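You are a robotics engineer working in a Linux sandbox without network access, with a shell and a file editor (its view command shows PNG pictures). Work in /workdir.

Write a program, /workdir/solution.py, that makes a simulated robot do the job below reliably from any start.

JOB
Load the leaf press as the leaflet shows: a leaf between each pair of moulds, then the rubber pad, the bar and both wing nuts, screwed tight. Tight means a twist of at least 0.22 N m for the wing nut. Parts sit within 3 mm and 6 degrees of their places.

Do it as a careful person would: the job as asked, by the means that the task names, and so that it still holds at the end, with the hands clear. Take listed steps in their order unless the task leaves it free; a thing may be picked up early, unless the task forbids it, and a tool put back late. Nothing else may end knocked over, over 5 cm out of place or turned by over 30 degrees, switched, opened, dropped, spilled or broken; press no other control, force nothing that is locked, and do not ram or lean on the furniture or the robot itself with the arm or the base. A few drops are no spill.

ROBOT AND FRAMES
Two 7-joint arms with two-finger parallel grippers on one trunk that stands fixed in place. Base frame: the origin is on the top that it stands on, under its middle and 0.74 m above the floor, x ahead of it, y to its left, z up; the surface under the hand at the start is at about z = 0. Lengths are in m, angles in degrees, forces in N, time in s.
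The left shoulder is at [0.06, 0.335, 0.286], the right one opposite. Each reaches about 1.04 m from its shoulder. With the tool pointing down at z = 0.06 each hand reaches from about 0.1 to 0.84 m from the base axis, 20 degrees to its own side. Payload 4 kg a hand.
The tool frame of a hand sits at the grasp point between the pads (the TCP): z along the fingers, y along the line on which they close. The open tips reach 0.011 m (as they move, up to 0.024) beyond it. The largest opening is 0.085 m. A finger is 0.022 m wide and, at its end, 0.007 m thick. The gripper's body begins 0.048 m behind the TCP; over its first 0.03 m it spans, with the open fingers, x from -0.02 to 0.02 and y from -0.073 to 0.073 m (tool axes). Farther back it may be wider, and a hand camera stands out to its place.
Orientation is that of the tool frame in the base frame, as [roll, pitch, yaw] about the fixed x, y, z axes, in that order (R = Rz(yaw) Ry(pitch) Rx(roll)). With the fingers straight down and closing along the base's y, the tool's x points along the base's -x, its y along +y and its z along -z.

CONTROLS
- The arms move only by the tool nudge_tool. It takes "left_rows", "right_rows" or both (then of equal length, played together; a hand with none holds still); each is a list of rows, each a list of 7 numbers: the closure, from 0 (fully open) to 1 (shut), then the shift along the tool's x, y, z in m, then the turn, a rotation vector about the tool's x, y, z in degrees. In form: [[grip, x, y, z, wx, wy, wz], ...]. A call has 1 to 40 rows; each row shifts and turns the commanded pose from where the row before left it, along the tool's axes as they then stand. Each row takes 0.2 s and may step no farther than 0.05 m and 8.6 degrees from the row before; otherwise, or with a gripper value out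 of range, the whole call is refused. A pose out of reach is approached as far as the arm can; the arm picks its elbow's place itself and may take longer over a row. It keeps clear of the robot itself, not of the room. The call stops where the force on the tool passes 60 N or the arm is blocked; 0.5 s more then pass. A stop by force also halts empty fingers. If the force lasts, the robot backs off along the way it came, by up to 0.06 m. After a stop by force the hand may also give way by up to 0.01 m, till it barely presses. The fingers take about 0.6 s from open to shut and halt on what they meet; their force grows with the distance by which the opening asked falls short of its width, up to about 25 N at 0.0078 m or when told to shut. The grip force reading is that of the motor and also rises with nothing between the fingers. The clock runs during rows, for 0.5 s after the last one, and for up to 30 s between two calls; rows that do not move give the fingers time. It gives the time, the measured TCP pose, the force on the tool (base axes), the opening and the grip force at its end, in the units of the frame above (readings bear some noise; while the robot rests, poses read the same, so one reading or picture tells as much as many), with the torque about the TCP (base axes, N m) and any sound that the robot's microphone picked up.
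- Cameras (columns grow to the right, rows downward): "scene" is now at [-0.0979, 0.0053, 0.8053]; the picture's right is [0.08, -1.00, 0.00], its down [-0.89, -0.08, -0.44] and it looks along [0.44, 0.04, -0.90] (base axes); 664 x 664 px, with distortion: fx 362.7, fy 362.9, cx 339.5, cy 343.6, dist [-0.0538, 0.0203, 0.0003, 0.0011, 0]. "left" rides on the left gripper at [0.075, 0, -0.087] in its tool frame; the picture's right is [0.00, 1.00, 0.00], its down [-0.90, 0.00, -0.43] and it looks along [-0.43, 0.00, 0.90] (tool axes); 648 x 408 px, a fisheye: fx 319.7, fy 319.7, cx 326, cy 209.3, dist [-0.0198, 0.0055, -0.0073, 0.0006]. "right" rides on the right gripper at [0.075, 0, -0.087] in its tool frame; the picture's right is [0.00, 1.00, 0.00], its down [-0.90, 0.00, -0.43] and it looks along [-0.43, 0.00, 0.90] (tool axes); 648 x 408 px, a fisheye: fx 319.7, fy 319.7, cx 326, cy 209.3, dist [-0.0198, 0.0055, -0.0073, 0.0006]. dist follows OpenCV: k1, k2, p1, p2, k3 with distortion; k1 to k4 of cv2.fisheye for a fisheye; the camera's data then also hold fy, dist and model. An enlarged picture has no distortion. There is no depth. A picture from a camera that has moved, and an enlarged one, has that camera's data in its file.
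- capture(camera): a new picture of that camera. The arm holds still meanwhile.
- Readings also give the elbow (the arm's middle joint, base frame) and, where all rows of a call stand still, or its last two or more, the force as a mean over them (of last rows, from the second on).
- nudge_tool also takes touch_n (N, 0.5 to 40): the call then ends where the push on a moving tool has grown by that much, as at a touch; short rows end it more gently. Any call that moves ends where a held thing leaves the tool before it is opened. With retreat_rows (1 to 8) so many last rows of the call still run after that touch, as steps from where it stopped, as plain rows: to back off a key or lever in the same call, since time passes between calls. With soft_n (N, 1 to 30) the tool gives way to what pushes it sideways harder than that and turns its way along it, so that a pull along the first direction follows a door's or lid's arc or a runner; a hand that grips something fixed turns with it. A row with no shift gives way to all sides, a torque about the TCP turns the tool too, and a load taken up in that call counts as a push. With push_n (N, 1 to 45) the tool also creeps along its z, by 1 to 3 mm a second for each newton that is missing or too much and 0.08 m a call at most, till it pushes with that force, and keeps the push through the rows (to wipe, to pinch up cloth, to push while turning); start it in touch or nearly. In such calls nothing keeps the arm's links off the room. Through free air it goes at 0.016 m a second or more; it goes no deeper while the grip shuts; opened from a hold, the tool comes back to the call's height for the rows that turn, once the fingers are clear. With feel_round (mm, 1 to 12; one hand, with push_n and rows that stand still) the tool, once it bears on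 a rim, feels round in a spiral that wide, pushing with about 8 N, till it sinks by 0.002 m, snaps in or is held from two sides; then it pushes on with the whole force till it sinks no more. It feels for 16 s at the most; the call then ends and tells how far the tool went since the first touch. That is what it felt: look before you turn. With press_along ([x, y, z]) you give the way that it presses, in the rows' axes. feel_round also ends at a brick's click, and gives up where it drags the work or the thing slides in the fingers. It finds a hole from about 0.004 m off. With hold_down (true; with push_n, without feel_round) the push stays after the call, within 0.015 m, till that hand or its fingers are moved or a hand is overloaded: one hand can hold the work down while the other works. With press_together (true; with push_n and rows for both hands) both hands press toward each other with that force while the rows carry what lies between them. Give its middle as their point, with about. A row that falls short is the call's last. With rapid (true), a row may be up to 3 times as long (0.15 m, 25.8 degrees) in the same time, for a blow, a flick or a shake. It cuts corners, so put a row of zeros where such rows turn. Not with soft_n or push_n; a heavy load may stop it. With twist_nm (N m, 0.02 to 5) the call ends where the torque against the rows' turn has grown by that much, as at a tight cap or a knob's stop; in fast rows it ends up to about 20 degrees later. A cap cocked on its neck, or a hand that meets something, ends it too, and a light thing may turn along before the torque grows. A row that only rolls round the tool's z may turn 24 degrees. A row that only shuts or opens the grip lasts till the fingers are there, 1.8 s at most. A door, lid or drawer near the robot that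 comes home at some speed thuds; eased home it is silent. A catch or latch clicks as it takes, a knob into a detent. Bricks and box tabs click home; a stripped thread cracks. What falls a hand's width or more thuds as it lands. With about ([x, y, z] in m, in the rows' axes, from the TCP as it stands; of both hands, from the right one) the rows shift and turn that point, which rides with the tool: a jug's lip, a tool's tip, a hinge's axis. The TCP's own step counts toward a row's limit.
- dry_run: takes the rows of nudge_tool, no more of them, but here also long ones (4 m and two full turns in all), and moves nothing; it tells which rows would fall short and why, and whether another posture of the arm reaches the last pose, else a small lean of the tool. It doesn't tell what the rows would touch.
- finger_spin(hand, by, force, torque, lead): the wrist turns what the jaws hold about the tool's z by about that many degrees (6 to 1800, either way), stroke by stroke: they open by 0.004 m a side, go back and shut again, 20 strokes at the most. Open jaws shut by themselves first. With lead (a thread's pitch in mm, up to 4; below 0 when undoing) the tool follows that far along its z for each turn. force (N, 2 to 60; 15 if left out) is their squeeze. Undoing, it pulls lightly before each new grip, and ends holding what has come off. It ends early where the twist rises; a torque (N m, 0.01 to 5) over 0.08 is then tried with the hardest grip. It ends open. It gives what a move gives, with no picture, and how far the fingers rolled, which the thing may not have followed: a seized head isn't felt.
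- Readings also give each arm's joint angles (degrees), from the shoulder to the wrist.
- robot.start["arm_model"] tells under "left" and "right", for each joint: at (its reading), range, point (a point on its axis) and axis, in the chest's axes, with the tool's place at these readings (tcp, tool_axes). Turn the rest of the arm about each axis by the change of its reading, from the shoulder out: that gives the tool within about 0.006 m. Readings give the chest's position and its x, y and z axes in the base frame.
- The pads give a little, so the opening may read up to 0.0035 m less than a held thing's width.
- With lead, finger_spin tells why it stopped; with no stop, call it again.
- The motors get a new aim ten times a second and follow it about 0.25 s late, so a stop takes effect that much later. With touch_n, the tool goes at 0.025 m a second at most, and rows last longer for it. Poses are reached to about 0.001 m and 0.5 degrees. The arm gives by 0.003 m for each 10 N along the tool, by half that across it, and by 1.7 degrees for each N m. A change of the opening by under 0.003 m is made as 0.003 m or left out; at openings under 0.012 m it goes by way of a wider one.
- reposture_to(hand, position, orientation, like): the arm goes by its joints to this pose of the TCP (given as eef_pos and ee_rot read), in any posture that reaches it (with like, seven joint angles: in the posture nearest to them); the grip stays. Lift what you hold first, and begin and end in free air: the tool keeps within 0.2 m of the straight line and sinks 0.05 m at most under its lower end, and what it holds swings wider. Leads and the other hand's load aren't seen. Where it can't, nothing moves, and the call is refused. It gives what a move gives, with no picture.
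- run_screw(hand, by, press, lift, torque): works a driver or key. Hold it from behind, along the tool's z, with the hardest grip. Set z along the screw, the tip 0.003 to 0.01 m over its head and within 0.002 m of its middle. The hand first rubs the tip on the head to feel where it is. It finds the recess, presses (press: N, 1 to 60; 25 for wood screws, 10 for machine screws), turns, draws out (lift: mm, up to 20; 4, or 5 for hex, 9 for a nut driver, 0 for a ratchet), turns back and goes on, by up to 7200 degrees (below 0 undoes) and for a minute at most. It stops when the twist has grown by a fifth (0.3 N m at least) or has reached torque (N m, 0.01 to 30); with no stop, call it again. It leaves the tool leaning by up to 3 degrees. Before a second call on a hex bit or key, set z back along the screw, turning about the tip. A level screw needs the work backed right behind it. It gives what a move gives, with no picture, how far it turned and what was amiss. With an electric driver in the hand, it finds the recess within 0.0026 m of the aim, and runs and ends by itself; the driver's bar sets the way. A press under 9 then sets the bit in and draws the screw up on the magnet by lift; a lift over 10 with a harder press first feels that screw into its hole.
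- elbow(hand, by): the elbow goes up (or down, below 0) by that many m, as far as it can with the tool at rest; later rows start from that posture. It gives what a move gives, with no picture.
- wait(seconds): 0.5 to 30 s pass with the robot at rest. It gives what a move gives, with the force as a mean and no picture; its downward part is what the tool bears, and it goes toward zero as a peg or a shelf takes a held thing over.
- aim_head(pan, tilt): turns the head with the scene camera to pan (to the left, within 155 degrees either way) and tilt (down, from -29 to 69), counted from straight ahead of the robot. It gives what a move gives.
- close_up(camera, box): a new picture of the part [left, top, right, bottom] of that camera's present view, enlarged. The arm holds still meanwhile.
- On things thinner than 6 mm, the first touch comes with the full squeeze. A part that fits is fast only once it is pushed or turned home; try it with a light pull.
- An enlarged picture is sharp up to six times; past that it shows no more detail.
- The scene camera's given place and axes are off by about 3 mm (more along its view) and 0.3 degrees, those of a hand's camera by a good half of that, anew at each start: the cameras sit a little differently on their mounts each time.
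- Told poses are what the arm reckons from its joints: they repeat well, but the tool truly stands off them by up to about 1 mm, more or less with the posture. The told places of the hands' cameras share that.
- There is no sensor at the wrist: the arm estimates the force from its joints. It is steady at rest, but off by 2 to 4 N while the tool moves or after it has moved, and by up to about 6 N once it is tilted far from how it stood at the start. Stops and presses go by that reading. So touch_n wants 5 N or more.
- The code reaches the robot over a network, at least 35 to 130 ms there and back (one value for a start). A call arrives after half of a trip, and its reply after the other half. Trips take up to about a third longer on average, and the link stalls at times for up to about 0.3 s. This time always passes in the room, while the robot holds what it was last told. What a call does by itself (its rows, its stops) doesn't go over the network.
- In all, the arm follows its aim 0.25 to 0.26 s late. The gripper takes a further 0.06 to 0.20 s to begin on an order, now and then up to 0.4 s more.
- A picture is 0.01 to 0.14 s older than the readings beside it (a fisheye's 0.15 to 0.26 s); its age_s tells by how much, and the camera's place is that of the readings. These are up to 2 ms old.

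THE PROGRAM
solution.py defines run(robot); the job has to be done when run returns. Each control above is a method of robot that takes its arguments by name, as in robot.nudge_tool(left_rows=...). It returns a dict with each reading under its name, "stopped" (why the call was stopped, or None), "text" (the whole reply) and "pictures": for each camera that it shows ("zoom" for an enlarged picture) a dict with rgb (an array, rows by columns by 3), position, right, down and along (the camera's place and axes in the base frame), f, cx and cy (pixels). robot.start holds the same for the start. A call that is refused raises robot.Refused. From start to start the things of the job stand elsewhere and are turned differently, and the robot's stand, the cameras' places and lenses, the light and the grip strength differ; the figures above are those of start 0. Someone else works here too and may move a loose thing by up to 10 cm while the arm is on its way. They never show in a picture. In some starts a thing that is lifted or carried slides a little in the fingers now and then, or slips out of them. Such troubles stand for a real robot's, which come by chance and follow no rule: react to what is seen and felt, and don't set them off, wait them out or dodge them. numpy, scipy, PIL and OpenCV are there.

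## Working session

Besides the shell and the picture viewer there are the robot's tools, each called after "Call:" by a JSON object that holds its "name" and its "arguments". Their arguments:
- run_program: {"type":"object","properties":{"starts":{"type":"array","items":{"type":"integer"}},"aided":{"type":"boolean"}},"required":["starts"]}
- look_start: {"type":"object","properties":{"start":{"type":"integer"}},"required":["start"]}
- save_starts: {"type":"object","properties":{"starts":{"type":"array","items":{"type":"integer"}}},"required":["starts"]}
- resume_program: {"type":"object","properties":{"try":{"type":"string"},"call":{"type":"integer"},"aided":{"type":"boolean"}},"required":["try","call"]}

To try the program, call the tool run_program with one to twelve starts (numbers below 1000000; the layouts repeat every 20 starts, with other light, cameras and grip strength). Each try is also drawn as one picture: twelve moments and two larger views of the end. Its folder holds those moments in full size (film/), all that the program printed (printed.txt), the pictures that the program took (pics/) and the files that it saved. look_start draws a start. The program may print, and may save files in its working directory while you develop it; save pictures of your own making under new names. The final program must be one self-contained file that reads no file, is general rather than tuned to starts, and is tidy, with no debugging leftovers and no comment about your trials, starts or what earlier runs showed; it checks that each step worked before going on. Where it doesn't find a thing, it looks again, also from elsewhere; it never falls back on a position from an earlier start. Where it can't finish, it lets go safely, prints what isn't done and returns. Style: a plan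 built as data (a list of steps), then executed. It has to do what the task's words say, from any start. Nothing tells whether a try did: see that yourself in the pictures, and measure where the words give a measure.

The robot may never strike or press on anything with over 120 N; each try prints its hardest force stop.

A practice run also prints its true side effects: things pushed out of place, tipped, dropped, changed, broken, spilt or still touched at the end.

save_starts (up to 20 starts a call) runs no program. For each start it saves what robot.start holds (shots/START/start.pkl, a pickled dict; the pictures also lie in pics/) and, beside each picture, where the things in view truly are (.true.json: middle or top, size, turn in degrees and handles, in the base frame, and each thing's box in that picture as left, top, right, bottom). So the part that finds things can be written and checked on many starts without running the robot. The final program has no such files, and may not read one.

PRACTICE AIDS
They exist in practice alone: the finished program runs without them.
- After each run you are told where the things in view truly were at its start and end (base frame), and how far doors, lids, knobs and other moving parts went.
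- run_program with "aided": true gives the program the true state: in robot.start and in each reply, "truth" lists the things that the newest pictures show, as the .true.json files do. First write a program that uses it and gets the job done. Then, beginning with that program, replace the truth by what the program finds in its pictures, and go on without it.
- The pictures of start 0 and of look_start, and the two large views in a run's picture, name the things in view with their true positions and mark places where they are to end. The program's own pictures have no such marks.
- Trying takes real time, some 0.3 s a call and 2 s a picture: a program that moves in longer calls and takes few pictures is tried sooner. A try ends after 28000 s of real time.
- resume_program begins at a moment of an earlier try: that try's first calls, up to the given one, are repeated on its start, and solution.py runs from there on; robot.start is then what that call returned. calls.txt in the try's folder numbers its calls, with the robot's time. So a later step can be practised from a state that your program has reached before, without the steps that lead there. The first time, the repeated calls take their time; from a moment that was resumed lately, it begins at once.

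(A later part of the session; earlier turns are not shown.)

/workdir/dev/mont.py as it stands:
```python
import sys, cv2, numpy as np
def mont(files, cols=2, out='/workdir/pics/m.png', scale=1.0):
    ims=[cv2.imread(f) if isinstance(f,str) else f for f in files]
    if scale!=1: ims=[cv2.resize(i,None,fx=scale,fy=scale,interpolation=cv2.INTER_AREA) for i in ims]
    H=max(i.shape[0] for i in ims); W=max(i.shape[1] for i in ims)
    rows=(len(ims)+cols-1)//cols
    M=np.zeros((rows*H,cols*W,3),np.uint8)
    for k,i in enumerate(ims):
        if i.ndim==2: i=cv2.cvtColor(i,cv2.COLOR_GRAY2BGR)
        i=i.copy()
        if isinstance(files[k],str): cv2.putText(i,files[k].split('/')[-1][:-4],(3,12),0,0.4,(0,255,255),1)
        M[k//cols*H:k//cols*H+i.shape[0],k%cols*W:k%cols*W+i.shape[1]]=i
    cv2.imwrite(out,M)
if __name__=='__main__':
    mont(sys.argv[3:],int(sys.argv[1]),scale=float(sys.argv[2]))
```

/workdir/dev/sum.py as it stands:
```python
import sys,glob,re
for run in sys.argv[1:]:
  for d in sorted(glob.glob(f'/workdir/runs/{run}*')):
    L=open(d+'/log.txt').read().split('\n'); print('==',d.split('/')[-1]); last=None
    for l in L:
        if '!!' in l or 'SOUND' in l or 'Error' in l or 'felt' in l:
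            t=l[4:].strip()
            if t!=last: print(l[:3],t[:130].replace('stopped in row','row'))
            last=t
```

Call:
{"name": "run_program", "arguments": {"starts": [40,41,42,43,44,45,46,47,48,49]}}

```text
start 40: the program ran to its end; ended at 689 s after 349 calls; force stops 5, the hardest at 70 N; side effects: none; picture: runs/024_start40/film.png
truly, at the start (base frame, m): lower mould middle [0.224, 0.271, 0.011], turned -52.0 degrees; leaf blank middle [0.488, 0.383, 0.019], turned -89.0 degrees; upper mould middle [0.229, -0.201, 0.006], turned -118.0 degrees; lower mould middle [0.215, 0.387, 0.011], turned -84.0 degrees; leaf blank middle [0.488, 0.327, 0.019], turned -89.0 degrees; upper mould middle [0.206, -0.334, 0.006], turned -117.0 degrees; lower mould middle [0.409, 0.244, 0.011], turned 3.0 degrees; leaf blank middle [0.489, 0.271, 0.019], turned -89.0 degrees; upper mould middle [0.411, -0.197, 0.006], turned 178.0 degrees; lower mould middle [0.347, 0.387, 0.011], turned -85.0 degrees; leaf blank middle [0.489, 0.215, 0.019], turned -89.0 degrees; upper mould middle [0.355, -0.298, 0.006], turned -96.0 degrees; rubber pad middle [0.185, 0.028, 0.005], turned -104.0 degrees; press bar middle [0.494, -0.012, 0.008], turned -88.0 degrees; wing nut middle [0.516, -0.23, 0.012], turned -37.0 degrees; wing nut middle [0.44, -0.359, 0.01], turned 61.0 degrees
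truly, at the end (base frame, m): lower mould middle [0.368, 0.082, 0.034], turned -172.0 degrees; leaf blank middle [0.488, 0.383, 0.019], turned -89.0 degrees; upper mould middle [0.229, -0.201, 0.006], turned -118.0 degrees; lower mould middle [0.321, 0.281, 0.011], turned -100.0 degrees; leaf blank middle [0.488, 0.327, 0.019], turned -89.0 degrees; upper mould middle [0.206, -0.334, 0.006], turned -117.0 degrees; lower mould middle [0.339, 0.124, 0.027], turned -90.0 degrees; leaf blank middle [0.489, 0.271, 0.019], turned -89.0 degrees; upper mould middle [0.411, -0.197, 0.006], turned 178.0 degrees; lower mould middle [0.337, -0.076, 0.027], turned -90.0 degrees; leaf blank middle [0.489, 0.215, 0.019], turned -89.0 degrees; upper mould middle [0.355, -0.298, 0.006], turned -96.0 degrees; rubber pad middle [0.185, 0.028, 0.005], turned -104.0 degrees; press bar middle [0.494, -0.012, 0.008], turned -88.0 degrees; wing nut middle [0.516, -0.23, 0.012], turned -37.0 degrees; wing nut middle [0.44, -0.359, 0.01], turned 61.0 degrees
seat lower mould 3: the left hand was stopped on its way
seat lower mould 3: the left hand was stopped
seat lower mould 3: the left hand was stopped
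seat lower mould 3: the left hand was stopped
seat lower mould 3: the left hand was stopped
seat lower mould 3: the left hand was stopped
clearing the hands: the left hand was stopped on its way
Not done: seat lower mould 3; seat lower mould 4; lay leaf 1; lay leaf 2; lay leaf 3; lay leaf 4; put on upper mould 1; put on upper mould 2; put on upper mould 3; put on upper mould 4; put on the rubber pad; put on the bar; put on the left wing nut; run down the left wing nut; put on the right wing nut; run down the right wing nut; tighten the left wing nut; tighten the right wing nut; make sure that the left wing nut is still tight

start 41: the program ran to its end; ended at 1407 s after 870 calls; force stops 1, the hardest at 60 N; side effects: none; picture: runs/024_start41/film.png
truly, at the start (base frame, m): lower mould middle [0.274, 0.178, 0.011], turned -80.0 degrees; leaf blank middle [0.468, 0.285, 0.019], turned -85.0 degrees; upper mould middle [0.179, -0.3, 0.006], turned -100.0 degrees; lower mould middle [0.252, 0.315, 0.011], turned 19.0 degrees; leaf blank middle [0.472, 0.23, 0.019], turned -85.0 degrees; upper mould middle [0.216, -0.423, 0.006], turned 79.0 degrees; lower mould middle [0.38, 0.164, 0.011], turned -93.0 degrees; leaf blank middle [0.477, 0.174, 0.019], turned -85.0 degrees; upper mould middle [0.321, -0.309, 0.006], turned -85.0 degrees; lower mould middle [0.374, 0.244, 0.011], turned -93.0 degrees; leaf blank middle [0.481, 0.118, 0.019], turned -85.0 degrees; upper mould middle [0.39, -0.417, 0.006], turned -104.0 degrees; rubber pad middle [0.212, -0.052, 0.005], turned -85.0 degrees; press bar middle [0.452, -0.11, 0.008], turned -97.0 degrees; wing nut middle [0.421, -0.341, 0.012], turned -37.0 degrees; wing nut middle [0.551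, -0.357, 0.012], turned 36.0 degrees
truly, at the end (base frame, m): lower mould middle [0.338, -0.043, 0.027], turned -90.0 degrees; leaf blank middle [0.338, -0.045, 0.029], turned -90.0 degrees; upper mould middle [0.339, -0.109, 0.036], turned -90.0 degrees; lower mould middle [0.339, -0.108, 0.027], turned 90.0 degrees; leaf blank middle [0.338, 0.023, 0.029], turned -89.0 degrees; upper mould middle [0.339, -0.043, 0.036], turned -90.0 degrees; lower mould middle [0.338, -0.175, 0.027], turned 90.0 degrees; leaf blank middle [0.339, -0.174, 0.029], turned -90.0 degrees; upper mould middle [0.339, -0.175, 0.036], turned 90.0 degrees; lower mould middle [0.338, 0.023, 0.027], turned 90.0 degrees; leaf blank middle [0.339, -0.108, 0.029], turned 91.0 degrees; upper mould middle [0.338, 0.023, 0.036], turned -89.0 degrees; rubber pad middle [0.338, -0.076, 0.046], turned -90.0 degrees; press bar middle [0.337, -0.076, 0.059], turned -90.0 degrees; wing nut middle [0.338, -0.224, 0.078], turned -90.0 degrees; wing nut middle [0.338, 0.072, 0.078], turned 73.0 degrees
lay leaf 2: the leaf does not stay in its pocket
The press is loaded and both wing nuts are tight.

start 42: the program ran to its end; ended at 1344 s after 761 calls; force stops 0; side effects: none; picture: runs/024_start42/film.png
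truly, at the start (base frame, m): lower mould middle [0.218, 0.324, 0.011], turned -87.0 degrees; leaf blank middle [0.433, 0.418, 0.019], turned -90.0 degrees; upper mould middle [0.118, -0.159, 0.006], turned -27.0 degrees; lower mould middle [0.186, 0.432, 0.011], turned -92.0 degrees; leaf blank middle [0.433, 0.362, 0.019], turned -90.0 degrees; upper mould middle [0.225, -0.191, 0.006], turned -51.0 degrees; lower mould middle [0.33, 0.332, 0.011], turned -104.0 degrees; leaf blank middle [0.433, 0.306, 0.019], turned -90.0 degrees; upper mould middle [0.331, -0.186, 0.006], turned -86.0 degrees; lower mould middle [0.34, 0.427, 0.011], turned -71.0 degrees; leaf blank middle [0.433, 0.25, 0.019], turned -90.0 degrees; upper mould middle [0.263, -0.29, 0.006], turned -71.0 degrees; rubber pad middle [0.16, 0.121, 0.005], turned -77.0 degrees; press bar middle [0.397, 0.036, 0.008], turned -96.0 degrees; wing nut middle [0.47, -0.218, 0.012], turned 12.0 degrees; wing nut middle [0.345, -0.299, 0.01], turned 94.0 degrees
truly, at the end (base frame, m): lower mould middle [0.287, 0.107, 0.027], turned -90.0 degrees; upper mould middle [0.289, 0.042, 0.036], turned -90.0 degrees; lower mould middle [0.289, 0.041, 0.027], turned -90.0 degrees; upper mould middle [0.288, -0.025, 0.036], turned -91.0 degrees; lower mould middle [0.288, -0.025, 0.027], turned 89.0 degrees; upper mould middle [0.287, 0.174, 0.036], turned 90.0 degrees; lower mould middle [0.288, 0.174, 0.027], turned 90.0 degrees; upper mould middle [0.287, 0.107, 0.036], turned 90.0 degrees; rubber pad middle [0.287, 0.074, 0.046], turned -90.0 degrees; press bar middle [0.288, 0.075, 0.059], turned -90.0 degrees; wing nut middle [0.288, 0.222, 0.078], turned 81.0 degrees; wing nut middle [0.288, -0.074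, 0.078], turned 0.0 degrees; leaf rest middle [0.433, 0.334, 0.009], turned -90.0 degrees; leaflet middle [0.584, 0.066, 0.133], turned -90.0 degrees; green stock box middle [0.598, 0.524, 0.029], turned -88.0 degrees; brown stock box middle [0.612, -0.7, 0.029], turned -91.0 degrees
The press is loaded and both wing nuts are tight.

start 43: the program ran to its end; ended at 1105 s after 623 calls; force stops 0; side effects: none; picture: runs/024_start43/film.png
truly, at the start (base frame, m): lower mould middle [0.259, 0.136, 0.011], turned -91.0 degrees; leaf blank middle [0.462, 0.229, 0.019], turned -85.0 degrees; upper mould middle [0.224, -0.321, 0.006], turned -81.0 degrees; lower mould middle [0.144, 0.195, 0.011], turned -117.0 degrees; leaf blank middle [0.467, 0.173, 0.019], turned -85.0 degrees; upper mould middle [0.225, -0.405, 0.006], turned 1.0 degrees; lower mould middle [0.361, 0.158, 0.011], turned -98.0 degrees; leaf blank middle [0.471, 0.117, 0.019], turned -85.0 degrees; upper mould middle [0.325, -0.323, 0.006], turned -92.0 degrees; lower mould middle [0.272, 0.293, 0.011], turned -98.0 degrees; leaf blank middle [0.476, 0.061, 0.019], turned -85.0 degrees; upper mould middle [0.328, -0.449, 0.006], turned -110.0 degrees; rubber pad middle [0.186, -0.074, 0.005], turned -103.0 degrees; press bar middle [0.474, -0.15, 0.008], turned -91.0 degrees; wing nut middle [0.42, -0.374, 0.012], turned -46.0 degrees; wing nut middle [0.42, -0.476, 0.01], turned 2.0 degrees
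truly, at the end (base frame, m): lower mould middle [0.338, -0.175, 0.027], turned -90.0 degrees; upper mould middle [0.224, -0.319, 0.006], turned -81.0 degrees; lower mould middle [0.338, -0.109, 0.029], turned 92.0 degrees; upper mould middle [0.338, -0.175, 0.036], turned 90.0 degrees; lower mould middle [0.338, 0.023, 0.027], turned 90.0 degrees; upper mould middle [0.338, -0.044, 0.036], turned 90.0 degrees; lower mould middle [0.339, -0.043, 0.027], turned -90.0 degrees; leaf blank middle [0.337, -0.111, 0.03], turned -83.0 degrees; upper mould middle [0.337, 0.023, 0.036], turned -90.0 degrees; rubber pad middle [0.186, -0.074, 0.005], turned -103.0 degrees; press bar middle [0.474, -0.15, 0.008], turned -91.0 degrees; wing nut middle [0.42, -0.374, 0.012], turned -46.0 degrees; wing nut middle [0.42, -0.476, 0.01], turned 2.0 degrees; green stock box middle [0.648, 0.374, 0.029], turned -88.0 degrees; leaf rest middle [0.469, 0.145, 0.009], turned -85.0 degrees
seat lower mould 3: the left hand was stopped on its way
seat lower mould 4: the lower mould is no longer where it was
lay leaf 1: the leaf does not stay in its pocket
put on upper mould 4: the upper mould is not held as it should be
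put on upper mould 4: the upper mould is no longer where it was
put on upper mould 4: the upper mould is no longer where it was
put on upper mould 4: the upper mould is no longer where it was
put on upper mould 4: the upper mould does not sit in its place
put on upper mould 4: the upper mould is no longer where it was
Not done: put on upper mould 4; put on the rubber pad; put on the bar; put on the left wing nut; run down the left wing nut; put on the right wing nut; run down the right wing nut; tighten the left wing nut; tighten the right wing nut; make sure that the left wing nut is still tight

start 44: the program ran to its end; ended at 834 s after 463 calls; force stops 0; side effects: none; picture: runs/024_start44/film.png
truly, at the start (base frame, m): lower mould middle [0.182, 0.134, 0.011], turned -93.0 degrees; leaf blank middle [0.473, 0.269, 0.019], turned -87.0 degrees; upper mould middle [0.164, -0.287, 0.006], turned -105.0 degrees; lower mould middle [0.239, 0.218, 0.011], turned -72.0 degrees; leaf blank middle [0.476, 0.213, 0.019], turned -87.0 degrees; upper mould middle [0.269, -0.435, 0.006], turned 115.0 degrees; lower mould middle [0.382, 0.171, 0.011], turned -83.0 degrees; leaf blank middle [0.478, 0.157, 0.019], turned -87.0 degrees; upper mould middle [0.344, -0.323, 0.006], turned -88.0 degrees; lower mould middle [0.336, 0.306, 0.011], turned -115.0 degrees; leaf blank middle [0.481, 0.101, 0.019], turned -87.0 degrees; upper mould middle [0.381, -0.417, 0.006], turned -77.0 degrees; rubber pad middle [0.181, -0.079, 0.005], turned -110.0 degrees; press bar middle [0.476, -0.135, 0.008], turned -98.0 degrees; wing nut middle [0.485, -0.342, 0.012], turned -10.0 degrees; wing nut middle [0.567, -0.365, 0.012], turned -2.0 degrees
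truly, at the end (base frame, m): lower mould middle [0.339, -0.043, 0.027], turned 90.0 degrees; leaf blank middle [0.339, -0.043, 0.029], turned -90.0 degrees; upper mould middle [0.164, -0.287, 0.006], turned -105.0 degrees; lower mould middle [0.338, -0.11, 0.027], turned -90.0 degrees; leaf blank middle [0.339, 0.023, 0.029], turned -90.0 degrees; upper mould middle [0.269, -0.435, 0.006], turned 115.0 degrees; lower mould middle [0.339, 0.023, 0.027], turned -90.0 degrees; leaf blank middle [0.339, -0.175, 0.029], turned -90.0 degrees; upper mould middle [0.344, -0.323, 0.006], turned -88.0 degrees; lower mould middle [0.338, -0.176, 0.027], turned 90.0 degrees; leaf blank middle [0.339, -0.109, 0.029], turned -90.0 degrees; upper mould middle [0.402, -0.387, 0.006], turned -52.0 degrees; rubber pad middle [0.181, -0.079, 0.005], turned -110.0 degrees; press bar middle [0.476, -0.135, 0.008], turned -98.0 degrees; wing nut middle [0.485, -0.342, 0.012], turned -10.0 degrees; wing nut middle [0.567, -0.365, 0.012], turned -2.0 degrees
seat lower mould 4: the left hand was stopped on its way
seat lower mould 4: the lower mould is no longer where it was
put on upper mould 1: the right hand was stopped on its way
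put on upper mould 1: the upper mould is no longer where it was
put on upper mould 1: the upper mould is no longer where it was
put on upper mould 1: the upper mould is no longer where it was
put on upper mould 1: the upper mould is no longer where it was
put on upper mould 1: the upper mould is no longer where it was
Not done: put on upper mould 1; put on upper mould 2; put on upper mould 3; put on upper mould 4; put on the rubber pad; put on the bar; put on the left wing nut; run down the left wing nut; put on the right wing nut; run down the right wing nut; tighten the left wing nut; tighten the right wing nut; make sure that the left wing nut is still tight

start 45: the program ran to its end; ended at 1483 s after 804 calls; force stops 0; side effects: none; picture: runs/024_start45/film.png
truly, at the start (base frame, m): lower mould middle [0.171, 0.259, 0.011], turned 120.0 degrees; leaf blank middle [0.451, 0.408, 0.019], turned -87.0 degrees; upper mould middle [0.18, -0.222, 0.006], turned -60.0 degrees; lower mould middle [0.247, 0.358, 0.011], turned -68.0 degrees; leaf blank middle [0.454, 0.352, 0.019], turned -87.0 degrees; upper mould middle [0.185, -0.316, 0.006], turned -114.0 degrees; lower mould middle [0.357, 0.254, 0.011], turned -117.0 degrees; leaf blank middle [0.456, 0.296, 0.019], turned -87.0 degrees; upper mould middle [0.316, -0.206, 0.006], turned -93.0 degrees; lower mould middle [0.357, 0.37, 0.011], turned -87.0 degrees; leaf blank middle [0.459, 0.24, 0.019], turned -87.0 degrees; upper mould middle [0.382, -0.308, 0.006], turned -75.0 degrees; rubber pad middle [0.187, 0.001, 0.005], turned -92.0 degrees; press bar middle [0.454, -0.012, 0.008], turned -102.0 degrees; wing nut middle [0.397, -0.222, 0.012], turned -36.0 degrees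; wing nut middle [0.531, -0.362, 0.01], turned 104.0 degrees
truly, at the end (base frame, m): lower mould middle [0.338, -0.009, 0.027], turned -90.0 degrees; upper mould middle [0.339, 0.057, 0.036], turned 90.0 degrees; lower mould middle [0.339, 0.057, 0.027], turned -90.0 degrees; upper mould middle [0.337, -0.008, 0.036], turned 90.0 degrees; lower mould middle [0.339, 0.123, 0.027], turned 90.0 degrees; upper mould middle [0.338, -0.076, 0.036], turned 90.0 degrees; lower mould middle [0.337, -0.076, 0.027], turned -90.0 degrees; upper mould middle [0.339, 0.123, 0.036], turned 90.0 degrees; rubber pad middle [0.338, 0.023, 0.047], turned -90.0 degrees; press bar middle [0.339, 0.023, 0.059], turned -90.0 degrees; wing nut middle [0.338, 0.172, 0.08], turned -97.0 degrees; wing nut middle [0.385, -0.417, 0.009], turned -40.0 degrees; leaf rest middle [0.455, 0.324, 0.009], turned -87.0 degrees; green stock box middle [0.648, 0.474, 0.029], turned -88.0 degrees; leaflet middle [0.635, -0.073, 0.133], turned -91.0 degrees
lay leaf 1: the leaf does not stay in its pocket
lay leaf 1: the leaf does not stay in its pocket
put on the right wing nut: the right hand was stopped on its way
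put on the right wing nut: the wing nut is no longer where it was
put on the right wing nut: the wing nut is no longer where it was
put on the right wing nut: the wing nut is no longer where it was
put on the right wing nut: the wing nut is no longer where it was
put on the right wing nut: the wing nut is no longer where it was
Not done: put on the right wing nut; run down the right wing nut; tighten the left wing nut; tighten the right wing nut; make sure that the left wing nut is still tight

start 46: the program ran to its end; ended at 781 s after 528 calls; force stops 0; side effects: none; picture: runs/024_start46/film.png
truly, at the start (base frame, m): lower mould middle [0.265, 0.158, 0.011], turned -85.0 degrees; leaf blank middle [0.492, 0.296, 0.019], turned -88.0 degrees; upper mould middle [0.181, -0.313, 0.006], turned -90.0 degrees; lower mould middle [0.153, 0.208, 0.011], turned -116.0 degrees; leaf blank middle [0.495, 0.24, 0.019], turned -88.0 degrees; upper mould middle [0.175, -0.42, 0.006], turned -8.0 degrees; lower mould middle [0.367, 0.168, 0.011], turned -42.0 degrees; leaf blank middle [0.497, 0.184, 0.019], turned -88.0 degrees; upper mould middle [0.373, -0.333, 0.006], turned -89.0 degrees; lower mould middle [0.333, 0.264, 0.011], turned -105.0 degrees; leaf blank middle [0.5, 0.128, 0.019], turned -88.0 degrees; upper mould middle [0.391, -0.44, 0.006], turned -73.0 degrees; rubber pad middle [0.236, -0.048, 0.005], turned -85.0 degrees; press bar middle [0.451, -0.124, 0.008], turned -103.0 degrees; wing nut middle [0.59, -0.331, 0.012], turned -17.0 degrees; wing nut middle [0.507, -0.437, 0.012], turned -4.0 degrees
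truly, at the end (base frame, m): lower mould middle [0.338, -0.175, 0.027], turned -90.0 degrees; leaf blank middle [0.34, 0.019, 0.03], turned -91.0 degrees; upper mould middle [0.181, -0.313, 0.006], turned -90.0 degrees; lower mould middle [0.337, -0.109, 0.027], turned 90.0 degrees; leaf blank middle [0.495, 0.24, 0.019], turned -88.0 degrees; upper mould middle [0.175, -0.42, 0.006], turned -8.0 degrees; lower mould middle [0.338, 0.024, 0.027], turned -90.0 degrees; leaf blank middle [0.497, 0.184, 0.019], turned -88.0 degrees; upper mould middle [0.373, -0.333, 0.006], turned -89.0 degrees; lower mould middle [0.338, -0.043, 0.027], turned -90.0 degrees; leaf blank middle [0.5, 0.128, 0.019], turned -88.0 degrees; upper mould middle [0.391, -0.44, 0.006], turned -73.0 degrees; rubber pad middle [0.236, -0.048, 0.005], turned -85.0 degrees; press bar middle [0.451, -0.124, 0.008], turned -103.0 degrees; wing nut middle [0.59, -0.331, 0.012], turned -17.0 degrees; wing nut middle [0.507, -0.437, 0.012], turned -4.0 degrees
lay leaf 1: the leaf does not stay in its pocket
lay leaf 1: the leaf does not stay in its pocket
lay leaf 1: the leaf does not stay in its pocket
lay leaf 1: the leaf does not stay in its pocket
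lay leaf 1: the leaf does not stay in its pocket
lay leaf 1: the leaf does not stay in its pocket
Not done: lay leaf 1; lay leaf 2; lay leaf 3; lay leaf 4; put on upper mould 1; put on upper mould 2; put on upper mould 3; put on upper mould 4; put on the rubber pad; put on the bar; put on the left wing nut; run down the left wing nut; put on the right wing nut; run down the right wing nut; tighten the left wing nut; tighten the right wing nut; make sure that the left wing nut is still tight

start 47: the program ran to its end; ended at 1380 s after 820 calls; force stops 0; side effects: none; picture: runs/024_start47/film.png
truly, at the start (base frame, m): lower mould middle [0.28, 0.2, 0.011], turned -86.0 degrees; leaf blank middle [0.492, 0.303, 0.019], turned -95.0 degrees; upper mould middle [0.163, -0.278, 0.006], turned -100.0 degrees; lower mould middle [0.17, 0.188, 0.011], turned -87.0 degrees; leaf blank middle [0.487, 0.247, 0.019], turned -95.0 degrees; upper mould middle [0.252, -0.37, 0.006], turned -56.0 degrees; lower mould middle [0.378, 0.216, 0.011], turned -88.0 degrees; leaf blank middle [0.483, 0.191, 0.019], turned -95.0 degrees; upper mould middle [0.292, -0.282, 0.006], turned -85.0 degrees; lower mould middle [0.375, 0.369, 0.011], turned -165.0 degrees; leaf blank middle [0.478, 0.135, 0.019], turned -95.0 degrees; upper mould middle [0.393, -0.403, 0.006], turned -101.0 degrees; rubber pad middle [0.226, -0.048, 0.005], turned -91.0 degrees; press bar middle [0.49, -0.074, 0.008], turned -92.0 degrees; wing nut middle [0.503, -0.304, 0.01], turned -45.0 degrees; wing nut middle [0.386, -0.275, 0.012], turned -12.0 degrees
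truly, at the end (base frame, m): lower mould middle [0.338, 0.007, 0.027], turned -90.0 degrees; leaf blank middle [0.338, 0.005, 0.029], turned 91.0 degrees; upper mould middle [0.339, -0.059, 0.036], turned -90.0 degrees; lower mould middle [0.339, -0.059, 0.027], turned 90.0 degrees; leaf blank middle [0.338, 0.073, 0.029], turned 91.0 degrees; upper mould middle [0.338, -0.125, 0.036], turned 90.0 degrees; lower mould middle [0.338, -0.125, 0.027], turned -90.0 degrees; leaf blank middle [0.338, -0.124, 0.029], turned 90.0 degrees; upper mould middle [0.338, 0.007, 0.036], turned 90.0 degrees; lower mould middle [0.338, 0.072, 0.027], turned 90.0 degrees; leaf blank middle [0.339, -0.059, 0.029], turned -89.0 degrees; upper mould middle [0.338, 0.072, 0.036], turned -90.0 degrees; rubber pad middle [0.338, -0.025, 0.046], turned -90.0 degrees; press bar middle [0.338, -0.026, 0.059], turned 90.0 degrees; wing nut middle [0.338, -0.174, 0.078], turned 0.0 degrees; wing nut middle [0.338, 0.122, 0.078], turned 85.0 degrees
seat lower mould 1: the lower mould is no longer where it was
seat lower mould 1: the lower mould is not held as it should be
The press is loaded and both wing nuts are tight.

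start 48: the program ran to its end; ended at 903 s after 573 calls; force stops 1, the hardest at 60 N; side effects: none; picture: runs/024_start48/film.png
truly, at the start (base frame, m): lower mould middle [0.226, 0.278, 0.011], turned -81.0 degrees; leaf blank middle [0.432, 0.36, 0.019], turned -89.0 degrees; upper mould middle [0.176, -0.196, 0.006], turned -108.0 degrees; lower mould middle [0.163, 0.395, 0.011], turned -116.0 degrees; leaf blank middle [0.433, 0.304, 0.019], turned -89.0 degrees; upper mould middle [0.208, -0.345, 0.006], turned -101.0 degrees; lower mould middle [0.342, 0.287, 0.011], turned -93.0 degrees; leaf blank middle [0.434, 0.248, 0.019], turned -89.0 degrees; upper mould middle [0.321, -0.218, 0.006], turned 145.0 degrees; lower mould middle [0.284, 0.377, 0.011], turned -58.0 degrees; leaf blank middle [0.435, 0.192, 0.019], turned -89.0 degrees; upper mould middle [0.34, -0.323, 0.006], turned -102.0 degrees; rubber pad middle [0.185, 0.041, 0.005], turned -91.0 degrees; press bar middle [0.41, -0.017, 0.008], turned -92.0 degrees; wing nut middle [0.501, -0.258, 0.012], turned -47.0 degrees; wing nut middle [0.464, -0.348, 0.012], turned 31.0 degrees
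truly, at the end (base frame, m): lower mould middle [0.288, 0.058, 0.027], turned -90.0 degrees; leaf blank middle [0.288, 0.122, 0.029], turned 91.0 degrees; upper mould middle [0.176, -0.196, 0.006], turned -108.0 degrees; lower mould middle [0.289, -0.009, 0.027], turned -90.0 degrees; leaf blank middle [0.433, 0.304, 0.019], turned -89.0 degrees; upper mould middle [0.208, -0.345, 0.006], turned -101.0 degrees; lower mould middle [0.288, 0.122, 0.027], turned -90.0 degrees; leaf blank middle [0.288, -0.072, 0.03], turned -90.0 degrees; upper mould middle [0.321, -0.218, 0.006], turned 145.0 degrees; lower mould middle [0.288, -0.076, 0.027], turned -90.0 degrees; leaf blank middle [0.435, 0.192, 0.019], turned -89.0 degrees; upper mould middle [0.34, -0.323, 0.006], turned -102.0 degrees; rubber pad middle [0.185, 0.041, 0.005], turned -91.0 degrees; press bar middle [0.41, -0.017, 0.008], turned -92.0 degrees; wing nut middle [0.501, -0.258, 0.012], turned -47.0 degrees; wing nut middle [0.464, -0.348, 0.012], turned 31.0 degrees
lay leaf 2: the leaf does not stay in its pocket
lay leaf 2: the leaf does not stay in its pocket
lay leaf 2: the leaf does not stay in its pocket
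lay leaf 2: the leaf does not stay in its pocket
lay leaf 2: the leaf does not stay in its pocket
lay leaf 2: the leaf does not stay in its pocket
Not done: lay leaf 2; lay leaf 3; lay leaf 4; put on upper mould 1; put on upper mould 2; put on upper mould 3; put on upper mould 4; put on the rubber pad; put on the bar; put on the left wing nut; run down the left wing nut; put on the right wing nut; run down the right wing nut; tighten the left wing nut; tighten the right wing nut; make sure that the left wing nut is still tight

start 49: the program ran to its end; ended at 1286 s after 790 calls; force stops 0; side effects: none; picture: runs/024_start49/film.png
truly, at the start (base frame, m): lower mould middle [0.254, 0.264, 0.011], turned -82.0 degrees; leaf blank middle [0.483, 0.368, 0.019], turned -90.0 degrees; upper mould middle [0.151, -0.163, 0.006], turned -93.0 degrees; lower mould middle [0.265, 0.393, 0.011], turned -89.0 degrees; leaf blank middle [0.483, 0.312, 0.019], turned -90.0 degrees; upper mould middle [0.274, -0.272, 0.006], turned -152.0 degrees; lower mould middle [0.374, 0.266, 0.011], turned -105.0 degrees; leaf blank middle [0.483, 0.256, 0.019], turned -90.0 degrees; upper mould middle [0.39, -0.226, 0.006], turned -82.0 degrees; lower mould middle [0.383, 0.346, 0.011], turned -88.0 degrees; leaf blank middle [0.483, 0.2, 0.019], turned -90.0 degrees; upper mould middle [0.383, -0.3, 0.006], turned -105.0 degrees; rubber pad middle [0.189, 0.054, 0.005], turned -68.0 degrees; press bar middle [0.449, -0.017, 0.008], turned -91.0 degrees; wing nut middle [0.583, -0.212, 0.012], turned 9.0 degrees; wing nut middle [0.56, -0.329, 0.012], turned -20.0 degrees
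truly, at the end (base frame, m): lower mould middle [0.338, -0.008, 0.027], turned 90.0 degrees; upper mould middle [0.338, -0.008, 0.036], turned -90.0 degrees; lower mould middle [0.337, 0.058, 0.027], turned 90.0 degrees; upper mould middle [0.337, 0.058, 0.036], turned -91.0 degrees; lower mould middle [0.338, 0.123, 0.027], turned 90.0 degrees; upper mould middle [0.339, -0.076, 0.036], turned -90.0 degrees; lower mould middle [0.339, -0.076, 0.027], turned -90.0 degrees; upper mould middle [0.338, 0.123, 0.036], turned -90.0 degrees; rubber pad middle [0.338, 0.024, 0.046], turned 90.0 degrees; press bar middle [0.337, 0.023, 0.059], turned 90.0 degrees; wing nut middle [0.338, -0.124, 0.078], turned 0.0 degrees; wing nut middle [0.338, 0.172, 0.078], turned 83.0 degrees; leaf rest middle [0.483, 0.284, 0.009], turned -90.0 degrees; green stock box middle [0.648, 0.474, 0.029], turned -88.0 degrees; leaflet middle [0.627, 0.066, 0.133], turned -90.0 degrees
The press is loaded and both wing nuts are tight.
```

```bash
cd /workdir && cp -r dev/src /tmp/src_024 && python3 dev/sum.py 024 | cut -c1-150; grep -n "stopped:" -B3 runs/024_start4[0345]/log.txt | cut -c1-260 | head -50
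```

```text
== 024_start40
 91 SOUND heard: thud
 91 !! seat lower mould 3: the left hand was stopped on its way
134 !! seat lower mould 3: the left hand was stopped
349 SOUND heard: thud
349 !! clearing the hands: the left hand was stopped on its way
349 !! Not done: seat lower mould 3; seat lower mould 4; lay leaf 1; lay leaf 2; lay leaf 3; lay leaf 4; put on upper mould 1; put on 
== 024_start41
227 !! lay leaf 2: the leaf does not stay in its pocket
448 felt row 2 (right hand): it sank and bears again, or is held from two sides; the commanded pose is now the measured one
484 felt row 2 (right hand): it sank and bears again, or is held from two sides; the commanded pose is now the measured one
870 !! The press is loaded and both wing nuts are tight.
== 024_start42
 91 felt None [-2.11 -0.13 -1.24] [-0.7, 3.0, 6.3]
329 felt row 2 (left hand): it sank and bears again, or is held from two sides; the commanded pose is now the measured one 
395 felt row 2 (right hand): it sank and bears again, or is held from two sides; the commanded pose is now the measured one
761 !! The press is loaded and both wing nuts are tight.
== 024_start43
 82 SOUND heard: thud
 82 !! seat lower mould 3: the left hand was stopped on its way
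131 !! seat lower mould 4: the lower mould is no longer where it was
248 !! lay leaf 1: the leaf does not stay in its pocket
431 !! put on upper mould 4: the upper mould is not held as it should be
461 !! put on upper mould 4: the upper mould is no longer where it was
580 !! put on upper mould 4: the upper mould does not sit in its place
613 !! put on upper mould 4: the upper mould is no longer where it was
623 !! Not done: put on upper mould 4; put on the rubber pad; put on the bar; put on the left wing nut; run down the left wing nut; pu
== 024_start44
 99 !! seat lower mould 4: the left hand was stopped on its way
129 !! seat lower mould 4: the lower mould is no longer where it was
302 !! put on upper mould 1: the right hand was stopped on its way
336 !! put on upper mould 1: the upper mould is no longer where it was
463 !! Not done: put on upper mould 1; put on upper mould 2; put on upper mould 3; put on upper mould 4; put on the rubber pad; put on
== 024_start45
186 !! lay leaf 1: the leaf does not stay in its pocket
499 felt row 2 (left hand): it sank and bears again, or is held from two sides; the commanded pose is now the measured one 
543 felt row 2 (right hand): it sank and bears again, or is held from two sides; the commanded pose is now the measured one
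667 !! put on the right wing nut: the right hand was stopped on its way
694 !! put on the right wing nut: the wing nut is no longer where it was
804 !! Not done: put on the right wing nut; run down the right wing nut; tighten the left wing nut; tighten the right wing nut; make s
== 024_start46
186 !! lay leaf 1: the leaf does not stay in its pocket
528 !! Not done: lay leaf 1; lay leaf 2; lay leaf 3; lay leaf 4; put on upper mould 1; put on upper mould 2; put on upper mould 3; put
== 024_start47
 31 !! seat lower mould 1: the lower mould is no longer where it was
 67 !! seat lower mould 1: the lower mould is not held as it should be
410 felt row 2 (right hand): it sank and bears again, or is held from two sides; the commanded pose is now the measured one
820 !! The press is loaded and both wing nuts are tight.
== 024_start48
 69 felt None [-1.63  0.24 -1.43] [0.8, -1.4, 7.2]
212 !! lay leaf 2: the leaf does not stay in its pocket
573 !! Not done: lay leaf 2; lay leaf 3; lay leaf 4; put on upper mould 1; put on upper mould 2; put on upper mould 3; put on upper mo
== 024_start49
415 felt None [-0.3   0.6  -4.07] [-0.1, 0.9, 3.2]
790 !! The press is loaded and both wing nuts are tight.
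runs/024_start40/log.txt-30- 79   sighted [0.1 0.4 0.0 | 0.3 t0.0] 0.96
runs/024_start40/log.txt-31- 87   sighted [-0.6 0.5 0.0 | 0.1 t0.0] 0.97
runs/024_start40/log.txt-32- 91   SOUND heard: thud
runs/024_start40/log.txt:33: 91   stopped: stopped in row 17 (left hand): the held thing left the tool; the commanded pose is now the measured one
--
runs/024_start40/log.txt-122-340   in hand [-0.4 0.2 -0.0 | 0.1 t0.1] [0.   0.09 0.12] 0.91 [-0.2 0.2 0.0 | 0.1 t0.0] 0.91
runs/024_start40/log.txt-123-343 !! seat lower mould 3: the left hand was stopped
runs/024_start40/log.txt-124-349   SOUND heard: thud
runs/024_start40/log.txt:125:349   stopped: stopped in row 12 (left hand): the held thing left the tool; the commanded pose is now the measured one
--
runs/024_start43/log.txt-30- 74   sighted [1.3 0.7 0.0 | -0.3 t0.0] 0.91
runs/024_start43/log.txt-31- 78   sighted [0.4 -0.2 0.0 | -0.0 t0.0] 0.90
runs/024_start43/log.txt-32- 82   SOUND heard: thud
runs/024_start43/log.txt:33: 82   stopped: stopped in row 11 (left hand): the held thing left the tool; the commanded pose is now the measured one
--
runs/024_start44/log.txt-36- 83   left grip 80 lean 24 cost 2.9 [241.8 219.0 0.0 | 18.0 t0.0]
runs/024_start44/log.txt-37- 86   sighted [-1.9 0.4 0.0 | 0.1 t0.0] 0.92
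runs/024_start44/log.txt-38- 95   sighted [-0.3 0.2 0.0 | -0.2 t0.0] 0.95
runs/024_start44/log.txt:39: 99   stopped: stopped in row 13 (left hand): the held thing left the tool; the commanded pose is now the measured one
--
runs/024_start44/log.txt-115-282   right grip 80 lean 0 cost 0.9 [381.3 -417.1 0.0 | 12.7 t0.0]
runs/024_start44/log.txt-116-289   sighted [-0.3 0.2 0.0 | 0.0 t0.0] 0.99
runs/024_start44/log.txt-117-298   sighted [0.3 0.2 0.0 | 0.2 t0.0] 0.94
runs/024_start44/log.txt:118:302   stopped: stopped in row 7 (right hand): the held thing left the tool; the commanded pose is now the measured one
--
runs/024_start45/log.txt-194-654   right grip 40 lean 12 cost 4.7 [520.4 -363.6 9.6 | 104.0 t90.0]
runs/024_start45/log.txt-195-657   sighted [-1.1 0.0 -1.1 | -0.0 t0.6] 0.91
runs/024_start45/log.txt-196-663   sighted [0.3 0.0 -0.6 | -0.0 t0.1] 0.92
runs/024_start45/log.txt:197:667   stopped: stopped in row 20 (right hand): the held thing left the tool; the commanded pose is now the measured one
```

```bash
cd /workdir && grep -n "lay leaf 1" -A28 runs/024_start46/log.txt | head -40 | cut -c1-200; cat dev/calls.py; cat dev/dbg.py
```

```text
42:119 lay leaf 1
43-119   left grip 27 lean 0 cost 2.9 [495.5 292.0 18.0 | -0.2 t0.0]
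44-123   sighted [-3.6 4.4 0.0 | 2.4 t0.0] 0.94
45-129   sighted [0.1 -0.2 0.0 | 0.4 t0.0] 0.93
46-135   in hand [-0.8 0.0 -1.4 | -0.2 t1.4] [-0.01  1.42 -0.25] 0.99 [-0.2 0.0 -0.4 | -0.2 t0.0] 0.97
47-135   mould [-0.6 -0.5 0.0 | 0.1 t0.0] 0.94
48-139   lowered [-0.37  0.03  0.33] [-1.5, 0.2, 0.7]
49-143   mould [-0.3 -0.3 0.0 | 0.1 t0.0] 0.77
50-143   leaf [0.5 -2.1 0.0 | 0.2 t0.0] 0.96
51-153   mould [0.5 -0.6 0.0 | -0.0 t0.0] 0.79
52-153   leaf [1.1 -2.2 0.0 | -0.9 t0.0] 0.97
53-164   mould [0.3 -0.4 0.0 | 0.1 t0.0] 0.80
54-164   leaf [0.7 -2.3 0.0 | -0.1 t0.0] 0.97
55-175   mould [0.1 0.2 0.0 | 0.0 t0.0] 0.80
56-175   leaf [0.4 -2.1 0.0 | -0.2 t0.0] 0.97
57:186 !! lay leaf 1: the leaf does not stay in its pocket
58-202   speck [ 509.08 -441.45   10.  ] [512.0 -446.5 0.0 | 176.3 t0.0] 0.78
59-203   speck [ 587.16 -330.51   10.  ] [595.6 -339.2 0.0 | -16.9 t0.0] 0.79
60-203   upper mould [184.1 -319.9 0.0 | 179.4 t0.0] [393.2 -438.7 0.0 | 17.3 t0.0] [178.3 -418.2 0.0 | 82.0 t0.0] [375.2 -332.1 0.0 | 1.2 t0.0]
61-203   leaf [347.8 17.9 18.0 | -0.7 t0.0] [497.2 235.6 18.0 | -2.7 t0.0] [501.5 179.5 18.0 | 3.4 t0.0] [503.9 123.3 18.0 | 2.8 t0.0]
62-203   rack [496.7 215.0 0.0 | 92.4 t0.0]
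63-203   rubber pad [238.7 -51.7 0.0 | 95.0 t0.0]
64-203   bar [455.0 -128.3 0.0 | 78.5 t0.0]
65-203   wing nut [512.0 -446.5 0.0 | 176.3 t0.0] [595.6 -339.2 0.0 | -16.9 t0.0]
66:203 lay leaf 1
67-206   mould [-0.1 1.1 0.0 | 0.2 t0.0] 0.80
68-206   leaf [0.3 -1.9 0.0 | 0.3 t0.0] 0.87
69-206   mould [-0.1 1.1 0.0 | 0.2 t0.0] 0.80
70-206   leaf [0.3 -1.9 0.0 | 0.3 t0.0] 0.87
71-218   mould [-0.3 1.1 0.0 | 0.1 t0.0] 0.78
72-218   leaf [0.3 -2.2 0.0 | 0.3 t0.0] 0.79
73-230   mould [-0.6 0.9 0.0 | 0.0 t0.0] 0.78
74-230   leaf [0.4 -2.5 0.0 | -0.1 t0.0] 0.79
75-241   mould [-0.6 1.3 0.0 | 0.1 t0.0] 0.78
76-241   leaf [0.6 -2.6 0.0 | -0.3 t0.0] 0.78
77:251 !! lay leaf 1: the leaf does not stay in its pocket
78-267   speck [ 506.08 -441.45   10.  ] [512.1 -446.5 0.0 | 176.3 t0.0] 0.78
79-268   speck [ 587.16 -330.51   10.  ] [595.6 -339.2 0.0 | -17.0 t0.0] 0.80
80-268   upper mould [184.1 -320.0 0.0 | 179.4 t0.0] [393.1 -438.8 0.0 | 17.3 t0.0] [178.3 -418.1 0.0 | 82.0 t0.0] [375.2 -332.2 0.0 | 1.3 t0.0]
81-268   leaf [349.2 15.6 18.0 | 178.8 t0.0] [499.2 235.6 18.0 | 3.8 t0.0] [501.6 179.6 18.0 | 3.1 t0.0] [504.0 123.3 18.0 | 3.2 t0.0]
exec(open('/workdir/dev/dbg.py').read())
R=Rec(sys.argv[1]); a,b=int(sys.argv[2]),int(sys.argv[3])
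for i in range(a,min(b+1,len(R.calls))):
    n,k,o=R.calls[i]
    if isinstance(o,str): print(i,n,'REFUSED',o[:150]); continue
    h='left' if 'left_rows' in k or k.get('hand')=='left' or k.get('camera')=='left' else 'right' if 'right_rows' in k or k.get('hand')=='right' or k.get('camera')=='right' else h if 'h' in dir() else 'left'
    st=R.state(i); extra=''
    if n=='nudge_tool':
        T=R.tool(i-1,h)
        for r in k[h+'_rows']:
            S=np.eye(4); S[:3,3]=r[1:4]; S[:3,:3]=Rotation.from_rotvec(r[4:],degrees=True).as_matrix(); T=T@S
        extra='n%d g%.2f aim %s %s'%(len(k[h+'_rows']),r[0],fmt(T@DOWN),{x:y for x,y in k.items() if 'rows' not in x and x!='press_along'})
    print(i,n[:7],h[0],fmt(tool(st,h)@DOWN),'o%.1f'%(st[h+'_opening']*1e3),'gf%.0f'%st[h+'_grip_force'],st[h+'_ft_force'],'tz%.2f'%st[h+'_torque'][2],extra,(o.get('stopped') or '')[:60])
import sys,pickle,glob,json,time
sys.path.insert(0,'/workdir/dev')
from mont import mont
for _f in sorted(glob.glob('/workdir/dev/src/*.py')): exec(compile(open(_f).read(),_f,'exec'))
np.set_printoptions(precision=2,suppress=True,linewidth=170)
STARTS=[0,1,2,3,5,7,9,10,15,17,18,19]
def data(s): return pickle.load(open(f'/workdir/runs/005_start{s}/data.pkl','rb'))
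def start(s): return pickle.load(open(f'/workdir/shots/{s}/start.pkl','rb'))
def loadpic(f):
    f=f.replace('.png','').replace('.json',''); d=json.load(open(f+'.json')); d['rgb']=np.ascontiguousarray(cv2.imread(f+'.png')[...,::-1]); return d
def tool(st,h):
    r=st[h+'_ee_rot']; return pose(*st[h+'_eef_pos'],yaw=r[2],pitch=r[1],roll=r[0])
def draw(view,items,scale=1,gamma=True):
    im=view.rgb[...,::-1]
    if gamma: im=255*(im/255)**(np.log(0.55)/np.log(np.clip(np.median(im)/255,0.05,0.9)))
    im=cv2.resize(np.ascontiguousarray(im).astype(np.uint8),None,fx=scale,fy=scale,interpolation=cv2.INTER_CUBIC)
    for shape,frame in items:
        p,t,w=shape.outline(frame,view.eye,view.hidden_by)
        if len(p)==0: continue
        for u in (view.project(moved(frame,p))+0.5)*scale-0.5:
            x,y=int(round(u[0])),int(round(u[1]))
            if 0<=x<im.shape[1] and 0<=y<im.shape[0]: im[y,x]=(255,0,255) 
    return im
def note(*a): print(*a)
def save(b): pass
def fmt(F): return '[%.1f %.1f %.1f | %.1f t%.1f]'%(*(F[:3,3]*1000),yaw_of(F),tilt_of(F))
def tune(make, P, free, items, iters=5, width=0.8*MM, verbose=True):
    """items: list of [views, frame, freedom]; refine shape params (dict, mm) jointly"""
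    P=dict(P)
    for it in range(iters):
        S=make(**P); D=[]
        for k in free:
            for e in (0.002,-0.002):
                S2=make(**{**P,k:P[k]+e})
                if len(S2.points)==len(S.points): break
            D.append((S2.points-S.points)/e)
        A=np.eye(len(free))*1e-3; b=np.zeros(len(free)); ss=n=0
        for item in items:
            views,F,fr=item
            F,sup=fit(S,F,views,fr,reach=width*1.5); item[1]=F
            Js,Ks,E,W=[],[],[],[]
            for v in views:
                p,t,w=S.outline(F,v.eye,v.hidden_by)
                from scipy.spatial import cKDTree
                idx=cKDTree(np.c_[S.points,S.tangents*1e-3]).query(np.c_[p,t*1e-3])[1]
                px,ac,off,cl,sh,sc=edge_offsets(v,moved(F,p),t@F[:3,:3].T,width)
                Js.append(np.einsum('knj,nj->nk',[v.project(moved(nudged(F,1e-5*k),p))-px for k in fr],ac)/1e-5)
                Ks.append(np.einsum('knj,nj->nk',[v.project(moved(F,p+0.01*d[idx]))-px for d in D],ac)/0.01)
                E.append(off); W.append(w*sh*cl/(1+(off/max(0.5*width*sc,0.7))**2))
            J,K,E,W=np.vstack(Js),np.vstack(Ks),np.hstack(E),np.sqrt(np.hstack(W))
            J=J*W[:,None];K=K*W[:,None];E=E*W
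            Kp=K-J@np.linalg.lstsq(J,K,rcond=None)[0]
            A+=Kp.T@Kp; b+=Kp.T@E; ss+=E@E; n+=W@W
        st=np.linalg.solve(A,b)
        for k,d in zip(free,st): P[k]+=float(np.clip(d,-1,1))
        if verbose and it in (0,iters-1): print('rms px %.3f'%np.sqrt(ss/n),{k:round(P[k],2) for k in free})
    return P
def hand_views(s, tags):
    D=data(s); M={}
    for l in D['log']:
        if l['tag']=='fingers':
            T=tool(l['st'],l['hand']); F,sup=fit(PADS,T,[View(l['pic'],T@MOUNT)],SHIFT,reach=5*MM,stiffness=0.001)
            F,sup=fit(PADS,F,[View(l['pic'],T@MOUNT)],SHIFT); assert sup>0.8,(s,sup)
            M[l['hand']]=inverse(F)@T@MOUNT
    out=[]
    for l in D['log']:
        if l['tag'] in tags:
            if l['hand']=='scene': out.append((View(l['pic']),None,l))
            else:
                T=tool(l['st'],l['hand']); out.append((View(l['pic'],T@M[l['hand']]),T,l))
    return out,D['truth']
def nearest(truth,name,p):
    return min((t for t in truth if t['name']==name),key=lambda t:np.hypot(*(np.array(t['centre'][:2])-p[:2])))
def log(run): return pickle.load(open(f'/workdir/runs/{run}/log.pkl','rb'))
def lview(l): return View(l['pic'],l['frame'],[] if l['tool'] is None else [(l['tool'],s) for s in hand_solids(l['opening'])])
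NAME={LOWER:'lower mould',UPPER:'upper mould',LEAF:'leaf blank',PAD:'rubber pad',BAR:'press bar',NUT:'wing nut'}
def things(s):
    out=[]
    for c in ('scene','left','right'):
        for t in json.load(open(f'/workdir/shots/{s}/pics/000_{c}.true.json'))['things']:
            if not any(t['centre']==o['centre'] for o in out): out.append(t)
    return out
def true_parts(T):
    P=[]
    for k,n in NAME.items():
        for t in T:
            if t['name']==n:
                F=pose(*t['centre'][:2],k.rest,yaw=t['yaw']+(90 if k.count==4 else 0))
                P.append(Part(k,F@NUT_ON_SIDE if t['tilt']>45 else F))
    L=[p.frame for p in P if p.kind is LEAF]
    if L: P.append(Part(RACK,pose(*np.mean([F[:2,3] for F in L],0),yaw=yaw_of(L[0])+90)))
    return P
class Rec:
    def __init__(s,run):
        s.calls=[]; f=open(f'/workdir/runs/{run}/rec.pkl','rb')
        try:
            while True: s.calls.append(pickle.load(f))
        except EOFError: pass
        s.start=s.calls[0]; s.M={}
        for i,c in enumerate(s.calls[1:],1):
            if c[0]=='close_up' and c[1]['box']==[166,200,486,400] and c[1]['camera'] not in s.M:
                v=View(c[2]['pictures']['zoom'],MOUNT); p,_=fit(PADS,np.eye(4),[v],SHIFT,reach=5*MM,stiffness=0.001); p,_=fit(PADS,p,[v],SHIFT); s.M[c[1]['camera']]=inverse(p)@MOUNT
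    def state(s,n):
        st=dict(s.start)
        for c in s.calls[1:n+1]:
            if isinstance(c[2],dict): st.update(c[2])
        return st
    def pics(s): return [i for i,c in enumerate(s.calls) if i and c[0] in('capture','close_up')]
    def tool(s,n,h): return tool(s.state(n),h)
    def view(s,n):
        n=max(i for i in s.pics() if i<=n); name,k,o=s.calls[n]; h=k['camera']; p=o['pictures']['zoom' if name=='close_up' else h]
        if h=='scene': return View(p)
        st=s.state(n); T=tool(st,h); v=View(p,T@s.M.get(h,MOUNT),[(T,x) for x in hand_solids(st[h+'_opening'])]); v.tool=T; return v
```

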